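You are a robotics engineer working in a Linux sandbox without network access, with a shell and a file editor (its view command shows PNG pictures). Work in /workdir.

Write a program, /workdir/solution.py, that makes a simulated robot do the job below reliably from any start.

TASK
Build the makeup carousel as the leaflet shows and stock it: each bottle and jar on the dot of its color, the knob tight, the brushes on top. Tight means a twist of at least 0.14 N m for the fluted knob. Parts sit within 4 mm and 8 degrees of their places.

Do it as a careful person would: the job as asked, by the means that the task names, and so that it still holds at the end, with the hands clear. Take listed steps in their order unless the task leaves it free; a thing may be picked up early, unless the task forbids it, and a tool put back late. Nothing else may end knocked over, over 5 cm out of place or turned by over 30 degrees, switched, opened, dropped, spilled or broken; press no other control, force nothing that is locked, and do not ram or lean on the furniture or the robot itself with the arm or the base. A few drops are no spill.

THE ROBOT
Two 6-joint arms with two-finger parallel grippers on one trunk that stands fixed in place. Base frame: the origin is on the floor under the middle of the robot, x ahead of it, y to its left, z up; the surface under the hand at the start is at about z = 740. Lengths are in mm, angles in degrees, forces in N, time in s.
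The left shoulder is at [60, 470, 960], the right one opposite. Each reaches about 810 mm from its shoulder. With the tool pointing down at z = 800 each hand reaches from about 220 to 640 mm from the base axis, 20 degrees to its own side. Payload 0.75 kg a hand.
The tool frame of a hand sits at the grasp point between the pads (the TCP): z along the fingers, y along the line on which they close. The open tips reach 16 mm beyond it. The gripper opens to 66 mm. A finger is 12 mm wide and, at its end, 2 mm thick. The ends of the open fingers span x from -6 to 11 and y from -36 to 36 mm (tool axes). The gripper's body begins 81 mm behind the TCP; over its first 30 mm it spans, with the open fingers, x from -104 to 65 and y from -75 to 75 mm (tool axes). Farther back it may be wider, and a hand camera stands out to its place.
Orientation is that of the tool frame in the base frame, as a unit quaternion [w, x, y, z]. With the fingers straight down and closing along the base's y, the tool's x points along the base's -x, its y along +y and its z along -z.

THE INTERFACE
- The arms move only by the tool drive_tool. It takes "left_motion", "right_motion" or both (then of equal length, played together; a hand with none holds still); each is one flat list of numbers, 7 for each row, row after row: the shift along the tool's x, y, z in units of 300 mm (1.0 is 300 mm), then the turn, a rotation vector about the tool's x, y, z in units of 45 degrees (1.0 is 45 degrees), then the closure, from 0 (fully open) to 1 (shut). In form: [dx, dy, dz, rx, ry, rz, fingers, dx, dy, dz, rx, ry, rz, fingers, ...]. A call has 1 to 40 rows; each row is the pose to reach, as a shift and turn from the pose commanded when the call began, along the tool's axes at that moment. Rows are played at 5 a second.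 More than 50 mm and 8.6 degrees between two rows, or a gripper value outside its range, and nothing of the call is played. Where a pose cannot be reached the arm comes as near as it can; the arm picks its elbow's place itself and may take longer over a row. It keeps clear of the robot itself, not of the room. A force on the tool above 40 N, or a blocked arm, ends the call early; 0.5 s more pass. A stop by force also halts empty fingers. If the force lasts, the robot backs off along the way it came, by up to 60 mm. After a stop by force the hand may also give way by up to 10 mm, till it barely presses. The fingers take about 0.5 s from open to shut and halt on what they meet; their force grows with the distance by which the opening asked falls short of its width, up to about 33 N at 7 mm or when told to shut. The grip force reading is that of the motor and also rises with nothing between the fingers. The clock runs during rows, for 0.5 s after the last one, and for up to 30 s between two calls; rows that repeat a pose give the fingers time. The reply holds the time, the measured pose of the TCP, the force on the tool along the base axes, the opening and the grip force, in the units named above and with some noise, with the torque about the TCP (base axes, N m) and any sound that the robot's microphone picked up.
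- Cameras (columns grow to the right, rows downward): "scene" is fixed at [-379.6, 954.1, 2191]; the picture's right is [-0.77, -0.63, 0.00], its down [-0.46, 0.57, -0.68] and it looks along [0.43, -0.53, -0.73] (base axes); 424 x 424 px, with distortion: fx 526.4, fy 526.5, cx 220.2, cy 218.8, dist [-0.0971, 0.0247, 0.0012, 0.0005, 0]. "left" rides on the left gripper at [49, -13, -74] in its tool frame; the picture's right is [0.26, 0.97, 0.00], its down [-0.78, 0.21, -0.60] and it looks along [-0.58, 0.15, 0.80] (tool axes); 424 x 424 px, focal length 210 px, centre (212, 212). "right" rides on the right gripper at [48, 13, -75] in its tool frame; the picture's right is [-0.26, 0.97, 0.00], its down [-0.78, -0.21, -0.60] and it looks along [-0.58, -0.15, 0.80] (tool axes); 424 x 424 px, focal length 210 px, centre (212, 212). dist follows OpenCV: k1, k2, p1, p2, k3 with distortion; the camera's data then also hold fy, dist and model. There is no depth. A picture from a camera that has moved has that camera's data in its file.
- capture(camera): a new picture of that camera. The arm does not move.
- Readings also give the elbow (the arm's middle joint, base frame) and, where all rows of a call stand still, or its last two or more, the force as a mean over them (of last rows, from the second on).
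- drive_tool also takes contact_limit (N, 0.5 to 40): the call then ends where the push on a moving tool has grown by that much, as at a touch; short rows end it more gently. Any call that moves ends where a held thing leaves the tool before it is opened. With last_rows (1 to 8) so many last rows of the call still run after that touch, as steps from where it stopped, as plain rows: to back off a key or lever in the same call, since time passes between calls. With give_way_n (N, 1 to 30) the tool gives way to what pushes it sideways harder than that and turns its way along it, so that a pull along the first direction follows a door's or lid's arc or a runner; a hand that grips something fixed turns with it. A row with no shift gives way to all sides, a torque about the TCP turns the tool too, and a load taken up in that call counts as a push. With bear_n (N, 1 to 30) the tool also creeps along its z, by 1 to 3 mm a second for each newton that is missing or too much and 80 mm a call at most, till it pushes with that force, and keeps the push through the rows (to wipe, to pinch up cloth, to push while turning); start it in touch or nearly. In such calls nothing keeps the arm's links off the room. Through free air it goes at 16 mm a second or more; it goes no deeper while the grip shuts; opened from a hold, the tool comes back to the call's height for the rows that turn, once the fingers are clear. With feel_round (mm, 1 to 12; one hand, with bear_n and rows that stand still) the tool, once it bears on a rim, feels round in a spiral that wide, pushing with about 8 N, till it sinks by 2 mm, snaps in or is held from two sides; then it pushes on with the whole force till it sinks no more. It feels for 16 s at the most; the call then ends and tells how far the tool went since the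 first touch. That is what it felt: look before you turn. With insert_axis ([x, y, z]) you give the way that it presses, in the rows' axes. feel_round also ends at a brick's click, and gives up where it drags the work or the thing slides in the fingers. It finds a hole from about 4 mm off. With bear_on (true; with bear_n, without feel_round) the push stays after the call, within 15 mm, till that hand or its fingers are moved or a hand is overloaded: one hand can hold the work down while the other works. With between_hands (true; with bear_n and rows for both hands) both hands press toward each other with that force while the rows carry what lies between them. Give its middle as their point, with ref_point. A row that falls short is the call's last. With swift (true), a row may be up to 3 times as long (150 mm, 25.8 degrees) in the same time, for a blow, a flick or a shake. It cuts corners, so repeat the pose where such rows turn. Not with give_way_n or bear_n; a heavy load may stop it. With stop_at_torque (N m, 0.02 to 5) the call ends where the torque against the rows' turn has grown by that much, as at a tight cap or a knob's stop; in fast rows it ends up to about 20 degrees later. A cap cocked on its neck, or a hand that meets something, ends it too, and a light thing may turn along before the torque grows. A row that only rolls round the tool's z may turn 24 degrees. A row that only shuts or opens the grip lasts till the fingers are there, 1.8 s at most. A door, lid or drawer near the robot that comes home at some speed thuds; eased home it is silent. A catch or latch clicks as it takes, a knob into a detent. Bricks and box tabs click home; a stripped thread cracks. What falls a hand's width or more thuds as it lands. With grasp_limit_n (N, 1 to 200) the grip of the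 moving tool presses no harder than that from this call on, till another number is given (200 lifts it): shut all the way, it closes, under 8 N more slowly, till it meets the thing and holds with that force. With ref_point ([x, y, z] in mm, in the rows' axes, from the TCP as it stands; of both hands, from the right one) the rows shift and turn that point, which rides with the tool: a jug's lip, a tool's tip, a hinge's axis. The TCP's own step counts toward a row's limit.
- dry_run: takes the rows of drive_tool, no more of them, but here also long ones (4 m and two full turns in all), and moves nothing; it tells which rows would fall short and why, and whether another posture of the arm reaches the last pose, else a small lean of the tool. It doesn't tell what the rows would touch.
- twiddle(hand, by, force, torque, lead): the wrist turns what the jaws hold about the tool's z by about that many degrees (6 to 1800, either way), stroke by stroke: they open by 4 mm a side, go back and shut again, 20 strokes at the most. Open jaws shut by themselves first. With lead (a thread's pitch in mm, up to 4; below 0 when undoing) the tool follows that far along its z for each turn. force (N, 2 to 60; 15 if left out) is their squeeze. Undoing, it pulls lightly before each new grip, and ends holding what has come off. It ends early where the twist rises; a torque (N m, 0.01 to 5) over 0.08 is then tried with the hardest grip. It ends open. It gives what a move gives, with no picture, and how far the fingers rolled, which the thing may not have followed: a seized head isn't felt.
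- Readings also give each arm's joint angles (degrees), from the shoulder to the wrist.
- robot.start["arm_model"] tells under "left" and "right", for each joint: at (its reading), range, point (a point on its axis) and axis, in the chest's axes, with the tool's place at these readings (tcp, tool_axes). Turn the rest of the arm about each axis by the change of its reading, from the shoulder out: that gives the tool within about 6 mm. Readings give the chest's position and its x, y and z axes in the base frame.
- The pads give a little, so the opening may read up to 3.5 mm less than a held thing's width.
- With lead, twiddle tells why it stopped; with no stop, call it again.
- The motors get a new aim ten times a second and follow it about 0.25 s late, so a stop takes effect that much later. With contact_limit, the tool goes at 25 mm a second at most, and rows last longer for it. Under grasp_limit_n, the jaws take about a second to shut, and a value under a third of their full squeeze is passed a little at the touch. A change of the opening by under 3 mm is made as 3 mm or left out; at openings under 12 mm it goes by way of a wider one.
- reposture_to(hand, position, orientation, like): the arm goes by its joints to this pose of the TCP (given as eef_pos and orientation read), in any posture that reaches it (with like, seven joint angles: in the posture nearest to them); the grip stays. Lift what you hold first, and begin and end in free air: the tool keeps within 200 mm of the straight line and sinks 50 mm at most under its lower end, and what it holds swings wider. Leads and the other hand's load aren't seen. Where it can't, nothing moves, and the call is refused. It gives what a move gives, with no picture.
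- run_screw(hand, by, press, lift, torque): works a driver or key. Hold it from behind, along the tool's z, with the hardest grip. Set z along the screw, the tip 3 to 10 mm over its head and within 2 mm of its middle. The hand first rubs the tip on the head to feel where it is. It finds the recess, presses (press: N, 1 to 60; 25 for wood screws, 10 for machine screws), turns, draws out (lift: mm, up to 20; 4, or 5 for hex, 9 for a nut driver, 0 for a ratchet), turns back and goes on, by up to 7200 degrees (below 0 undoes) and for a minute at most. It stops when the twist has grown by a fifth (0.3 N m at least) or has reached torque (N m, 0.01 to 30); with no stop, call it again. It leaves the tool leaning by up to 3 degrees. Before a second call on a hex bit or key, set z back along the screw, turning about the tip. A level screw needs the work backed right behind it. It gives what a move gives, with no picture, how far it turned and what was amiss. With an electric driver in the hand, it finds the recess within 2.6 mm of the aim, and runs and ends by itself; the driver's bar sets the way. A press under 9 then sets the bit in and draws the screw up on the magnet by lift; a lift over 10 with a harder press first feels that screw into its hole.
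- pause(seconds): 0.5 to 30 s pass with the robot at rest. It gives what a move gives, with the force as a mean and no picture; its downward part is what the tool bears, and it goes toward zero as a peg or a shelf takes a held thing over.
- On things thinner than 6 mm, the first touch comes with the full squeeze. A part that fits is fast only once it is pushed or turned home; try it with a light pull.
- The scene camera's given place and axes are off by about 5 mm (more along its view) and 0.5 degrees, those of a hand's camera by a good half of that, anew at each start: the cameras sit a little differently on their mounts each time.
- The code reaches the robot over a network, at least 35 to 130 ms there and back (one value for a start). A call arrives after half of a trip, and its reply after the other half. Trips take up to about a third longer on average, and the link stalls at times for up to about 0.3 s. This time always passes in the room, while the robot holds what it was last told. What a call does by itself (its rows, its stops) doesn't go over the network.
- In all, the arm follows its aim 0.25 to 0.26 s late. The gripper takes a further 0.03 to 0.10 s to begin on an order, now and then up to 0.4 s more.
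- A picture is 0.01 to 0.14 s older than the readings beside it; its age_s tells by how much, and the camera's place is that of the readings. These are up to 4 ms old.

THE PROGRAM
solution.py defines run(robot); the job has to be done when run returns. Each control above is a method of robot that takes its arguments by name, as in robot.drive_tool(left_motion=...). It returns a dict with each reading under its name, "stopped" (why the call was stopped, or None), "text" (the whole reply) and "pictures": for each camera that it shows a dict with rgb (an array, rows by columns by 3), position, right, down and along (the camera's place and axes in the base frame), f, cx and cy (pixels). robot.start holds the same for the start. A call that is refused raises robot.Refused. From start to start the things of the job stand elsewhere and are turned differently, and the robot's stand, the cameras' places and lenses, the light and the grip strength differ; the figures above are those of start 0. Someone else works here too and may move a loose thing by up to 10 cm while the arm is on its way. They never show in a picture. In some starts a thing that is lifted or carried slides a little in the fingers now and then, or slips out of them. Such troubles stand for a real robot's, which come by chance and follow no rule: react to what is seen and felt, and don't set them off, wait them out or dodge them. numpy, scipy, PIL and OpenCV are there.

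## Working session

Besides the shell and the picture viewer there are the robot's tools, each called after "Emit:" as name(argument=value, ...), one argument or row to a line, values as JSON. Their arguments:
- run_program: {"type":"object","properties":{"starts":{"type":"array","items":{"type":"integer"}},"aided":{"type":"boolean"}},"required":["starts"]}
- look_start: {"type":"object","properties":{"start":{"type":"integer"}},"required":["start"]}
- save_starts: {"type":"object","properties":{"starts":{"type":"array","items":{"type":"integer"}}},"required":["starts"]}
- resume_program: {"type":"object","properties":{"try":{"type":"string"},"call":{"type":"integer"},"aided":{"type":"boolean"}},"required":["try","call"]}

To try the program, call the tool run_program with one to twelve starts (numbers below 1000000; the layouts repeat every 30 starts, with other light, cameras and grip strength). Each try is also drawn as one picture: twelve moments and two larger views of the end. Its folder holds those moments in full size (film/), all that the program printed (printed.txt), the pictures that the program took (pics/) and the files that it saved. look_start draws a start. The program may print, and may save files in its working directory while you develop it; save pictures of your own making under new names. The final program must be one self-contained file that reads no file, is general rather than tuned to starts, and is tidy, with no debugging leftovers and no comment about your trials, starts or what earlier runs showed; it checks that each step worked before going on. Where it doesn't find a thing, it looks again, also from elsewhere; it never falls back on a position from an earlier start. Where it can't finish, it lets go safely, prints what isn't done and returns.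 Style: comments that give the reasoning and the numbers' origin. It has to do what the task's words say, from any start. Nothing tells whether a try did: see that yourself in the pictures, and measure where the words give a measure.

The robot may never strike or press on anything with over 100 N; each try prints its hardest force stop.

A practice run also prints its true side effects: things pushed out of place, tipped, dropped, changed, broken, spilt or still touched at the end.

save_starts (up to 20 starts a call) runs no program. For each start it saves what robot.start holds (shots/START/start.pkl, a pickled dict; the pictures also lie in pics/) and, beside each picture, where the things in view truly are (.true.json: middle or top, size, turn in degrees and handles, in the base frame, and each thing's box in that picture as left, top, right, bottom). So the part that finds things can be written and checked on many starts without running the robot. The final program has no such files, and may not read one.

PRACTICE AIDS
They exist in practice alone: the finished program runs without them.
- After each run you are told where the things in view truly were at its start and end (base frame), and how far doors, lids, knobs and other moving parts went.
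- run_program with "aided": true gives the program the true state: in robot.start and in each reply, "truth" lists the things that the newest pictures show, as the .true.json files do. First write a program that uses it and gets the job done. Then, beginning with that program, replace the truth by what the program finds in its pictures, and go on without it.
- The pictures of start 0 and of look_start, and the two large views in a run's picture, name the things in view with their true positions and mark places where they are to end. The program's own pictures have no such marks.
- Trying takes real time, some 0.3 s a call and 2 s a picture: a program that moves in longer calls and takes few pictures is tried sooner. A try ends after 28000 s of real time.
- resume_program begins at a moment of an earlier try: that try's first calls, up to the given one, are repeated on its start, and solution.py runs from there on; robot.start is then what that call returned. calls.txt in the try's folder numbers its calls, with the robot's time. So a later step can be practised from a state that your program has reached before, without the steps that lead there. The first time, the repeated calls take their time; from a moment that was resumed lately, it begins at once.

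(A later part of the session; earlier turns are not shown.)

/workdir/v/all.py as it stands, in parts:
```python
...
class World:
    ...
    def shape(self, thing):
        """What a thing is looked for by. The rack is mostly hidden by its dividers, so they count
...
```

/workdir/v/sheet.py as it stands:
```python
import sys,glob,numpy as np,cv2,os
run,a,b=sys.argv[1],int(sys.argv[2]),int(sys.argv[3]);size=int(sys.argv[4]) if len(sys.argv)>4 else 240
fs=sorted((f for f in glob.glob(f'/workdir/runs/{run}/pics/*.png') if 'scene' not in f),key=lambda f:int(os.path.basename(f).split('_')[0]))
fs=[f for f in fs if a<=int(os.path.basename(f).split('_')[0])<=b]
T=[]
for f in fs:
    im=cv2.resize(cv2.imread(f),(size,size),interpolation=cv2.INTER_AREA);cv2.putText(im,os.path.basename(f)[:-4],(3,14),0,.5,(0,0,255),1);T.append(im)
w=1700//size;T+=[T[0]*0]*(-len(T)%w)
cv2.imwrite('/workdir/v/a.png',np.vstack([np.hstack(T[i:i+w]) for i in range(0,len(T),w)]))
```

View /workdir/v/a.png

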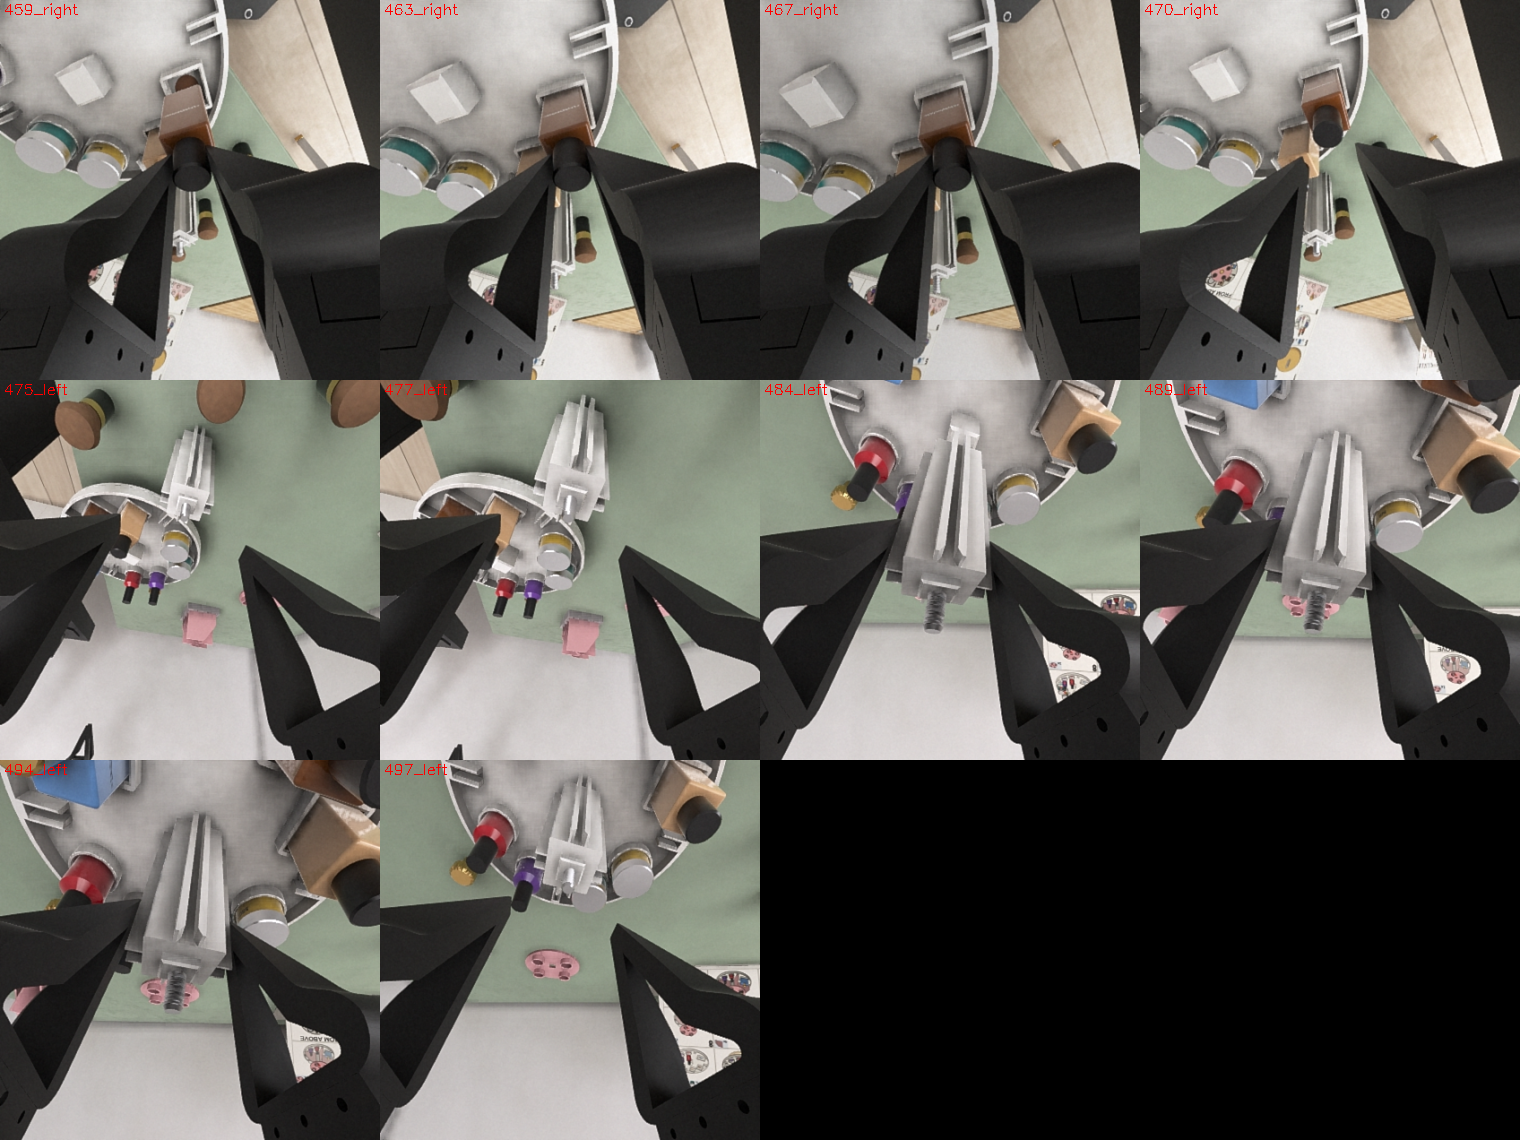

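```bash
cd /workdir && python3 v/sheet.py 056_start152 500 526 380 | tail -1; tail -22 runs/056_start152/calls.txt | head -3; python3 - <<'E'
import cv2,numpy as np
a=cv2.imread('/workdir/v/a.png');f=cv2.imread('/workdir/runs/056_start152/film.png')[600:]
f=cv2.resize(f,(a.shape[1],int(f.shape[0]*a.shape[1]/f.shape[1])))
cv2.imwrite('/workdir/v/a.png',np.vstack([a,f]))
E
```

```text
482 823.0 s drive_tool
483 823.0 s capture
484 829.0 s drive_tool
```

View /workdir/v/a.png

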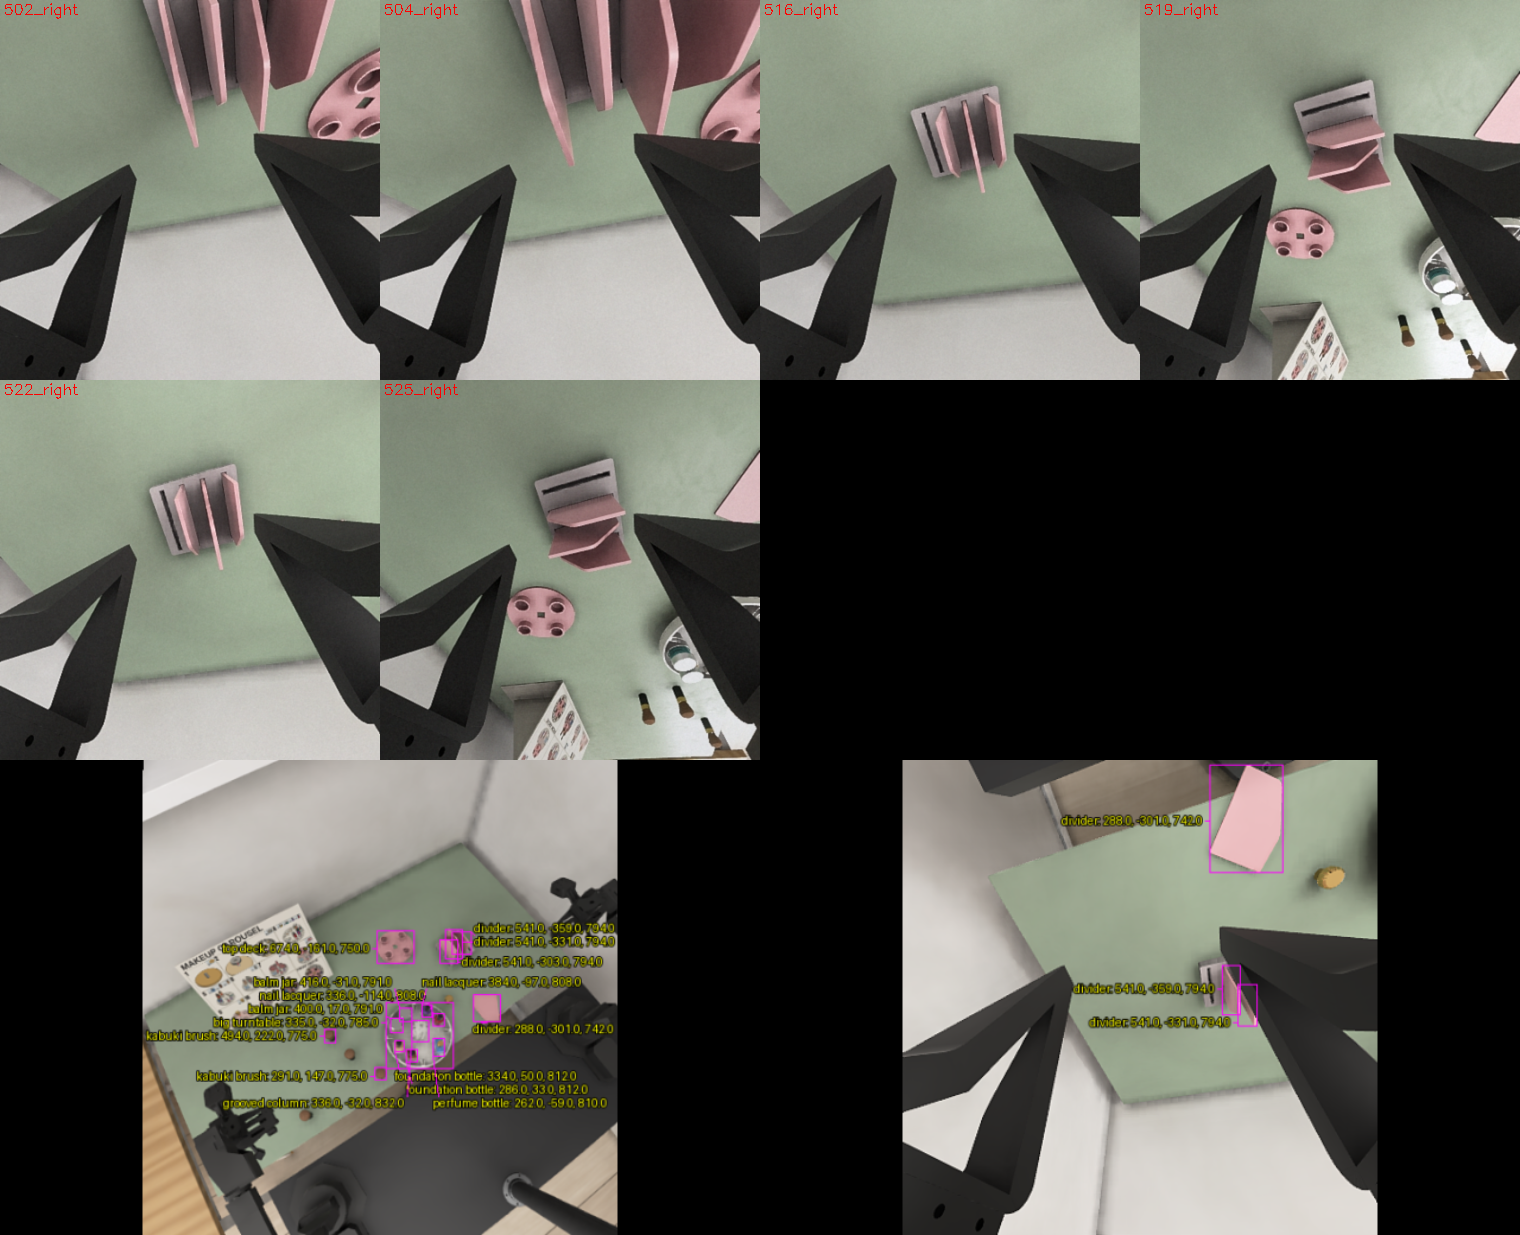

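```bash
cd /workdir; wc -l src/*.py solution.py; cat src/a_head.py src/b_shape.py src/c_parts.py
```

```text
   117 src/a_head.py
   160 src/b_shape.py
   214 src/c_parts.py
   231 src/d_view.py
    87 src/e_kin.py
    87 src/f_cal.py
   192 src/g_arm.py
   225 src/h_find.py
   321 src/i_world.py
   329 src/j_plan.py
   413 src/k_hands.py
   374 src/l_job.py
  2726 solution.py
  5476 total
"""Builds and stocks the makeup carousel.

Units are mm, degrees and N. Poses are 4x4 matrices in the base frame unless a name says
otherwise; a part's own frame has its origin in the middle of its underside, z up.
"""
import collections
import contextlib
import copy
import functools
import itertools

import cv2
import numpy as np
from scipy.optimize import linear_sum_assignment
from scipy.spatial.transform import Rotation

TABLE_Z = 740.0
UP = np.array([0.0, 0.0, 1.0])


# ------------------------------------------------------------------------------ geometry

def turn(axis, degrees):
    """Rotation matrix about axis 0, 1 or 2."""
    c, s = np.cos(np.radians(degrees)), np.sin(np.radians(degrees))
    i, j = (axis + 1) % 3, (axis + 2) % 3
    R = np.eye(3)
    R[i, i], R[i, j], R[j, i], R[j, j] = c, -s, s, c
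    return R


def pose(position=(0, 0, 0), R=None):
    T = np.eye(4)
    T[:3, 3] = position
    if R is not None:
        T[:3, :3] = R
    return T


def upright(x, y, z, yaw=0.0):
    return pose((x, y, z), turn(2, yaw))


def inverse(T):
    return pose(-T[:3, :3].T @ T[:3, 3], T[:3, :3].T)


def carry(T, points):
    return np.asarray(points, float) @ T[:3, :3].T + T[:3, 3]


def nudge(d):
    """The pose for a shift d[:3] and a rotation vector d[3:] in degrees."""
    return pose(d[:3], cv2.Rodrigues(np.radians(np.asarray(d[3:], float)))[0])


def offset(A, B):
    """The d for which A @ nudge(d) is B."""
    D = inverse(A) @ B
    return np.r_[D[:3, 3], Rotation.from_matrix(D[:3, :3]).as_rotvec(degrees=True)]


def transfer(T):
    """The matrix that turns a nudge of the frame T into the same nudge of the frame T is given in."""
    R, (x, y, z) = T[:3, :3], np.radians(T[:3, 3])
    return np.block([[R, np.array([[0, -z, y], [z, 0, -x], [-y, x, 0]]) @ R], [np.zeros((3, 3)), R]])


def firmness(spreads, about=np.eye(4)):
    """Inverse covariance of a part's pose, from six spreads that hold in the frame `about` of it."""
    A = transfer(inverse(about)) / np.array(spreads, float)[:, None]
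    return A.T @ A


def shifted(T, by):
    return pose(by) @ T


def raised(T, by):
    return shifted(T, UP * by)


def spun(T, degrees, pivot=None):
    """The pose T, turned about the vertical through a point (its own origin, if none is given)."""
    pivot = T[:3, 3] if pivot is None else np.asarray(pivot, float)
    return upright(*pivot, degrees) @ shifted(T, -pivot)


def unturned(T):
    """The frame at the origin of T that has the base's axes, given in the frame T."""
    return pose(R=T[:3, :3].T)


def yaw_of(T):
    return np.degrees(np.arctan2(T[1, 0], T[0, 0]))


def lean_of(T):
    return np.degrees(np.arccos(np.clip(T[2, 2], -1, 1)))


def wrap(angle, period=360.0):
    return (angle + period / 2) % period - period / 2


def heading(v):
    return np.degrees(np.arctan2(v[1], v[0]))


def norm(v):
    return float(np.linalg.norm(v))


def unit(v):
    v = np.asarray(v, float)
    return v / np.maximum(np.linalg.norm(v, axis=-1, keepdims=True), 1e-9)


# -------------------------------------------------------------------------------- shapes

# What is known of the colour on the inner side of an edge, as a direction in RGB.
CUES = collections.defaultdict(lambda: (0, 0, 0), white=(1, 1, 1), black=(-1, -1, -1), red=(1, -1, 0),
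                               pink=(1, -1, 0), teal=(-1, 1, 0), blue=(-1, 0, 1), purple=(0, -1, 1),
                               bristle=(1, -0.5, -1), **dict.fromkeys(("gold", "yellow", "tan", "brown"), (1, 0, -1)))


class Shape:
    """A part as the camera sees it: points on its edges, and painted solids that can hide them."""

    def __init__(self, spacing=1.93):
        self.spacing = spacing
        self.marks = np.zeros((0, 9))   # point, tangent (the inner side on its left), cue
        self.flanks = []
        self.ridges = np.zeros((0, 15))   # marks, and the normals of the two faces that meet there
        self.solids = []

    def _mark(self, points, tangents, paint):
        columns = np.broadcast_arrays(points, tangents, np.array(CUES[paint], float))
        self.marks = np.vstack([self.marks, np.hstack(columns)])

    def line(self, a, b, paint=None):
        a, b = np.array(a, float), np.array(b, float)
        n = max(1, round(norm(b - a) / self.spacing))
        self._mark(a + np.outer((np.arange(n) + 0.5) / n, b - a), unit(b - a), paint)

    def loop(self, corners, z, paint=None, hole=False):
        corners = list(corners[::-1] if hole else corners)
        for a, b in zip(corners, corners[1:] + corners[:1]):
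            self.line((*a, z), (*b, z), paint)

    def circle(self, r, z, paint=None, at=(0, 0), hole=False):
        n = max(10, round(2 * np.pi * r / self.spacing))
        a = np.arange(n) * 2 * np.pi / n
        ring = np.c_[np.cos(a), np.sin(a), 0 * a]
        self._mark(ring * r + (*at, z), np.cross(UP, ring) * (-1 if hole else 1), paint)

    def flank(self, r0, z0, r1, z1, paint=None, at=(0, 0)):
        """The outline of a cone's or cylinder's side, which moves with the viewpoint."""
        self.flanks.append((r0, z0, r1, z1, CUES[paint], np.array([*at, 0.0])))

    def plate(self, paint, corners, half, T):
        """A thin plate in the x-z plane of T. Its edges lie too close together to be told apart, so
        only those count that make its outline."""
        for a, b in zip(corners, np.roll(corners, -1, 0)):
            for y in (-half, half):
                edge = Shape(self.spacing)
                edge.line(*carry(T, np.insert([a, b] if y < 0 else [b, a], 1, y, axis=1)), paint)
                normals = np.ravel(np.array([(0, y, 0), (b[1] - a[1], 0, a[0] - b[0])]) @ T[:3, :3].T)
                self.ridges = np.vstack([self.ridges, np.c_[edge.marks, np.tile(normals, (len(edge.marks), 1))]])
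        faces = prism(corners, -half, half, T[:3, :3] @ turn(0, 90))
        faces[:, 3] += faces[:, :3] @ T[:3, 3]
        self.solid(paint, faces)

    def solid(self, paint, outer, bore=None):
        self.solids.append((paint, outer, bore))

    def barrel(self, paint, r, z0, z1, at=(0, 0), bore=None):
        self.flank(r, z0, r, z1, paint, at)
        self.solid(paint, prism(polygon(r, at), z0, z1), bore and prism(polygon(bore * 1.01, at), z0 - 1, z1 + 1))

    def block(self, paint, corners, z0, z1):
        self.loop(corners, z1)
        for c in corners:
            self.line((*c, z0), (*c, z1))
        self.solid(paint, prism(corners, z0, z1))

    def joined(self, other, height):
        """This shape with the edges of another one that stands on its axis."""
        both = copy.copy(self)
        both.marks = np.vstack([self.marks, other.marks + np.r_[UP * height, np.zeros(6)]])
        both.flanks = self.flanks + [(r0, z0 + height, r1, z1 + height, *rest)
                                     for r0, z0, r1, z1, *rest in other.flanks]
        return both

    def edges(self, eye):
        """All edge points for a viewpoint in the part's frame, hidden ones included."""
        facing = np.einsum("nfk,nk->fn", self.ridges[:, 9:].reshape(-1, 2, 3), eye - self.ridges[:, :3]) > 0
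        ridges = self.ridges[:, :9].copy()
        ridges[:, 3:6] *= np.subtract(*facing, dtype=int)[:, None]
        marks, below = [self.marks.copy(), ridges], None
        # Seen from below, a level edge has its inner side on the other hand.
        marks[0][(self.marks[:, 2] > eye[2]) & (self.marks[:, 5] == 0), 3:6] *= -1
        for r0, z0, r1, z1, cue, at in self.flanks:
            e = eye - at
            slope = (r1 - r0) / (z1 - z0)
            spread = np.arccos(np.clip((r0 + slope * (e[2] - z0)) / max(norm(e[:2]), 1e-6), -1, 1))
            n = max(1, round((z1 - z0) / self.spacing))
            t = (np.arange(n)[:, None] + 0.5) / n
            for way in (1, -1):
                angle = np.arctan2(e[1], e[0]) + way * spread
                out = np.array([np.cos(angle), np.sin(angle), 0])
                a, b = at + out * r0 + UP * z0, at + out * r1 + UP * z1
                # Seen from inside the cone's shadow, the side has no outline.
                tangent = unit(b - a) * way * (0.15 < spread < np.pi - 0.15)
                marks.append(np.hstack(np.broadcast_arrays(a + t * (b - a), tangent, np.array(cue, float))))
                if below and below[:2] == (r0, z0):   # between two sides, it runs along their ridge
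                    angles = np.arctan2(e[1], e[0]) + way * np.arange(below[2], spread, self.spacing / r0)
                    ring = np.c_[np.cos(angles), np.sin(angles), 0 * angles]
                    marks.append(np.c_[at + ring * r0 + UP * z0, np.cross(UP, ring), np.tile(cue, (len(ring), 1))])
            below = (r1, z1, spread)
        return np.vstack(marks)

    def cast(self, points, eye, margin=0.0):
        """For each point, the solid that the eye sees on the way to it (-1 for none) and how far
        that is along the way from the point (0) to the eye (1)."""
        which, where = np.full(len(points), -1), np.zeros(len(points))
        for k, (_, outer, bore) in enumerate(self.solids):
            near, far = crossing(outer, points, eye, -margin)
            i = np.flatnonzero(far > near)
            if bore is not None and len(i):
                enter, leave = crossing(bore, points[i], eye, margin)
                far[i] = np.where(leave < far[i], far[i], np.minimum(enter, far[i]))
            seen = far > np.maximum(near, where)
            which[seen], where[seen] = k, far[seen]
        return which, where

    def hides(self, points, eye):
        return self.cast(points, eye, 0.2)[0] >= 0

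    def distance(self, points):
        """How far each point lies outside the part, at the least."""
        return np.min([outside(outer, points) if bore is None else
                       np.maximum(outside(outer, points), -outside(bore, points))
                       for _, outer, bore in self.solids], 0)


def polygon(r, at=(0, 0)):
    n = 24 if r < 40 else 48
    a = np.arange(n) * 2 * np.pi / n
    return np.c_[np.cos(a), np.sin(a)] * r + at


def rectangle(length, width, at=(0, 0), yaw=0):
    corners = np.array([(-1, -1), (1, -1), (1, 1), (-1, 1)]) * (length / 2, width / 2) + at
    return corners @ turn(2, yaw)[:2, :2].T


def prism(corners, z0, z1, R=np.eye(3)):
    """A convex prism as rows (normal, distance) of its faces; corners run anticlockwise."""
    corners = np.asarray(corners, float)
    sides = unit(np.roll(corners, -1, 0) - corners)
    normals = np.c_[sides[:, 1], -sides[:, 0], 0 * sides[:, 0]]
    distances = np.r_[(normals[:, :2] * corners).sum(1), z1, -z0]
    return np.c_[np.vstack([normals, UP, -UP]) @ R.T, distances]


def outside(faces, points):
    return (points @ faces[:, :3].T - faces[:, 3]).max(1)


def crossing(faces, points, eye, margin):
    """From where to where (0 to 1) the way from each point to the eye is inside a convex solid."""
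    start = points @ faces[:, :3].T - faces[:, 3] - margin
    fall = start - (faces[:, :3] @ eye - faces[:, 3] - margin)
    t = start / np.where(np.abs(fall) < 1e-9, 1e-9, fall)
    entering = fall > -1e-9
    return np.where(entering, t, 0).max(1).clip(0), np.where(entering, 1, t).min(1).clip(None, 1)


# --------------------------------------------------------------------------------- parts
# All sizes were measured in close-up pictures of the hand cameras.

def foot_shape():
    s = Shape(2.93)
    s.circle(72.5, 14)
    s.solid("gold", prism(polygon(72.5), 0, 14))
    s.barrel("steel", 8, 14, 49)
    s.circle(5.4, 52)
    return s


def ring_shape():
    s = Shape()
    s.barrel("steel", 28, 1, 12, bore=8.55)
    s.circle(28, 1)
    s.circle(28, 12)
    s.circle(8.55, 12, hole=True)
    return s


# The turntable's pockets: the middle, the kind of thing that fits, and the pocket's turn.
POCKETS = [((36.55, 72.6), "jar"), ((72.6, 36.55), "jar"), ((72.6, -36.55), "lacquer"), ((36.55, -72.6), "lacquer"),
           ((-54.1, -56.0), "perfume"), ((-36.55, 72.6), "foundation"), ((-72.6, 36.55), "foundation")]
FLOOR, POCKET_TOP = 5.0, 19.0   # heights on the turntable


def turntable_shape():
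    s = Shape(2.93)
    s.circle(113, 20.2, "white")
    s.circle(109.25, 20.2, "white", hole=True)
    s.solid("white", prism(polygon(113), 0, 20.2), prism(polygon(109.9), FLOOR - 0.5, 99))
    for at, kind in POCKETS:
        if kind in ("jar", "lacquer"):
            inner, outer = (20.65, 23.75) if kind == "jar" else (15.5, 18.65)
            s.circle(outer, POCKET_TOP, "white", at)
            s.circle(inner, POCKET_TOP - 1, "white", at, hole=True)
            outer, inner = polygon(outer, at), polygon(inner * 1.01, at)
        else:
            sizes = ((48.0, 25.3), (55.0, 32.8)) if kind == "perfume" else ((29.3, 29.3), (36.9, 36.9))
            inner, outer = (rectangle(*size, at) for size in sizes)
            s.loop(outer, POCKET_TOP, "white")
            s.loop(inner, POCKET_TOP - 1, "white", hole=True)
        s.solid("white", prism(outer, FLOOR, POCKET_TOP), prism(inner, 0, 99))
        s.circle(10.8, FLOOR + 0.3, "black", at)
    for yaw, y in itertools.product(range(0, 360, 90), (4.8, -4.8)):
        wall = rectangle(24.5, 1.85, (97.2, y), yaw)
        s.loop(wall, 20.3, "white")
        s.solid("white", prism(wall, FLOOR, 20.3))
    s.loop(rectangle(24, 24), 36.2)
    s.solid("white", prism(rectangle(24, 24), FLOOR, 36.2))
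    return s


def jar_shape(paint):
    s = Shape()
    s.barrel(paint, 19.9, 3, 29)
    s.circle(19.9, 3, paint)
    s.circle(20.5, 29)
    s.barrel(None, 20.5, 29, 39.5)   # the lid's side mirrors whatever is near
    s.flank(20.5, 39.5, 19.5, 40.7)
    s.solid("steel", prism(polygon(19.5), 39.5, 40.7))
    s.circle(19.5, 40.7)
    return s


def lacquer_shape(paint):
    s = Shape()
    s.barrel(paint, 15, 1, 37)
    s.circle(15, 1, paint)
    s.circle(15, 37)
    s.solid(paint, prism(polygon(11), 37, 40))
    s.barrel("black", 8.08, 41.7, 74)
    s.circle(8.08, 41.7, "black")
    s.circle(8.08, 74)
    return s


def bottle_shape(paint, length, width, shoulder, cap, top):
    s = Shape()
    s.block(paint, rectangle(length, width), 1, shoulder)
    s.loop(rectangle(length, width), 1, paint)
    s.barrel(cap, 9.2, shoulder, top)
    s.circle(9.2, top)
    return s


def column_shape():
    s = Shape()
    s.block("white", rectangle(32, 32), 0, 102.3)
    s.loop(rectangle(32, 32), 0)
    s.block("white", rectangle(16, 16), 102.3, 106.3)
    s.barrel("steel", 4, 106.3, 122)
    s.circle(4, 122)
    for yaw, y in itertools.product(range(0, 360, 90), (3.9, -3.9)):
        s.block("white", rectangle(7, 3.2, (19.5, y), yaw), 0, 98)
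    return s


PLATE = np.array([(-44, 0), (44, 0), (44, 50), (7.9, 100), (-44, 100)], float)   # x and z; tall side at -x


def divider_shape():
    s = Shape()
    s.plate("pink", PLATE, 2, np.eye(4))
    return s


RACK_SLOTS = [upright(0, 42 - 28 * i, 4, 180 * i) for i in range(4)]


def in_slot(shift):
    """How a divider rests that has fallen back so far toward one end of its slot, which is 90 mm long
    and 16 mm deep: one corner reaches the floor, and the lower edge rides on the slot's end."""
    corner, slope = np.array([-44 * np.sign(shift), 0, 0]), heading((89 - abs(shift), 16))
    return pose(corner + (shift, 0, 0), turn(1, -np.sign(shift) * slope)) @ pose(-corner)


# Where a divider that has fallen back may stand, from its proper place, and how it leans on top of
# that: in its slot, by the 6 degrees that this allows; or beside the slot, against a neighbour.
IN_SLOT = [(in_slot(shift), pose(R=turn(0, lean)))
           for shift, lean in itertools.product(sorted(range(-40, 41, 4), key=abs), (0, -6, 6))]
BESIDE_SLOT = [(pose((x, y, 16), turn(0, way * lean)), np.eye(4))
               for x, y, lean, way in itertools.product(range(-30, 31, 5), (-8, -4, 4, 8), range(9, 25, 3), (1, -1))]


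def rack_shape(dividers=()):
    s = Shape(2.93)
    s.block("rack", rectangle(104.3, 116.4), 0, 19.75)
    s.loop(rectangle(104.3, 116.4), 0)
    for slot in RACK_SLOTS:
        s.loop(rectangle(90, 5.5, slot[:2, 3]), 19.75, hole=True)
    for T in dividers:
        s.plate("pink", PLATE, 2, T)
    return s


CUPS = [48.3 * turn(2, 45 + 90 * i)[:2, 0] for i in range(4)]
DECK_FLOOR = 6.9


def deck_shape():
    s = Shape(2.93)
    s.circle(69.2, 0.8, "pink")
    s.circle(69.5, DECK_FLOOR)
    s.loop(rectangle(16.8, 16.8), DECK_FLOOR, hole=True)
    s.solid("pink", prism(polygon(69.2), 0, DECK_FLOOR), prism(rectangle(16.8, 16.8), -1, 9))
    for at in CUPS:
        s.barrel("pink", 15.7, DECK_FLOOR, 19.2, at, bore=12.4)
        s.circle(15.4, 20.7, at=at)
        s.circle(12.4, 19.9, at=at, hole=True)
    return s


def knob_shape():
    s = Shape(1.47)
    s.barrel(None, 8.7, 0, 20)   # the hub and the flutes mirror whatever is near
    s.circle(8.7, 0)
    s.barrel(None, 14.7, 20, 34)
    s.circle(14.4, 20)
    s.solid("gold", prism(polygon(11.9), 34, 37))
    s.circle(11.9, 37)
    return s


def brush_shape():
    s = Shape()
    s.barrel("black", 11.5, 1.2, 30.7)
    s.circle(11.5, 1.2, "black")
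    s.barrel(None, 11.8, 30.7, 41.3)   # the ferrule mirrors whatever is near
    s.circle(11.8, 30.7)
    s.circle(11.9, 41.3)
    head = ((11.5, 41.3), (15.7, 56), (17.1, 61.5), (14.7, 68.2))
    for low, high in zip(head, head[1:]):
        s.flank(*low, *high, "bristle")
    s.circle(*head[-1])
    for r, z0, z1 in ((11.5, 41.3, 48), (13.5, 48, 56), (15.7, 56, 65), (14.7, 65, 68.2)):
        s.solid("bristle", prism(polygon(r), z0, z1))
    return s


# A finger's corners in the tool's frame, y counted from half the gap: the four of its tip,
# then the same four at its root (near the camera or far, inner or outer).
FINGER = np.array([(7.1, 0.6, 17.1), (-2.8, 0.6, 17.1), (7.1, 3.6, 17.1), (-2.8, 3.6, 17.1),
                   (23, 7.9, -54), (-29, 7.9, -54), (20.6, 36.7, -54), (-29, 30, -54)])


def fingers(gap):
    return [(FINGER + (0, gap / 2, 0)) * (1, way, 1) for way in (1, -1)]


def fingers_shape(gap):
    """The edges with which the open fingers stand out against the room."""
    s = Shape(1.47)
    for way, c in zip((1, -1), fingers(gap)):
        run = [c[2] + 0.38 * (c[6] - c[2]), c[2], c[0], c[1], c[1] + 0.8 * (c[5] - c[1])][::way]
        for a, b in zip(run, run[1:]):
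            if norm(a - b) > 5:   # in the tool's frame, the camera sees the level tip from below
                s.line(*((b, a) if a[2] == b[2] else (a, b)), "black")
    return s


@functools.cache
def hand_balls(side, gap):
    """Balls (middle and radius, in the tool's frame) that fill a hand, up to its wrist."""
    share = np.linspace(0, 1, 12)[:, None, None] ** 1.5
    edges = np.vstack([(c[:4] + share * (c[4:] - c[:4])).reshape(-1, 3) for c in fingers(gap)])
    body = ([(0, y, -83, 23) for y in np.linspace(-56, 56, 7)]   # the rail
            + [(x, way * (gap / 2 + 20), -54, 17) for x in (-12, 8) for way in (1, -1)]   # the fingers' roots
            + [(54, 13 * MIRROR[side], -80, 16), (-80, -8, -120, 28), (-80, 8, -120, 28)]   # cameras
            + [(0, 0, z, 38) for z in (-125, -160, -200)])
    return np.vstack([np.c_[edges, np.zeros(len(edges))], body])
```

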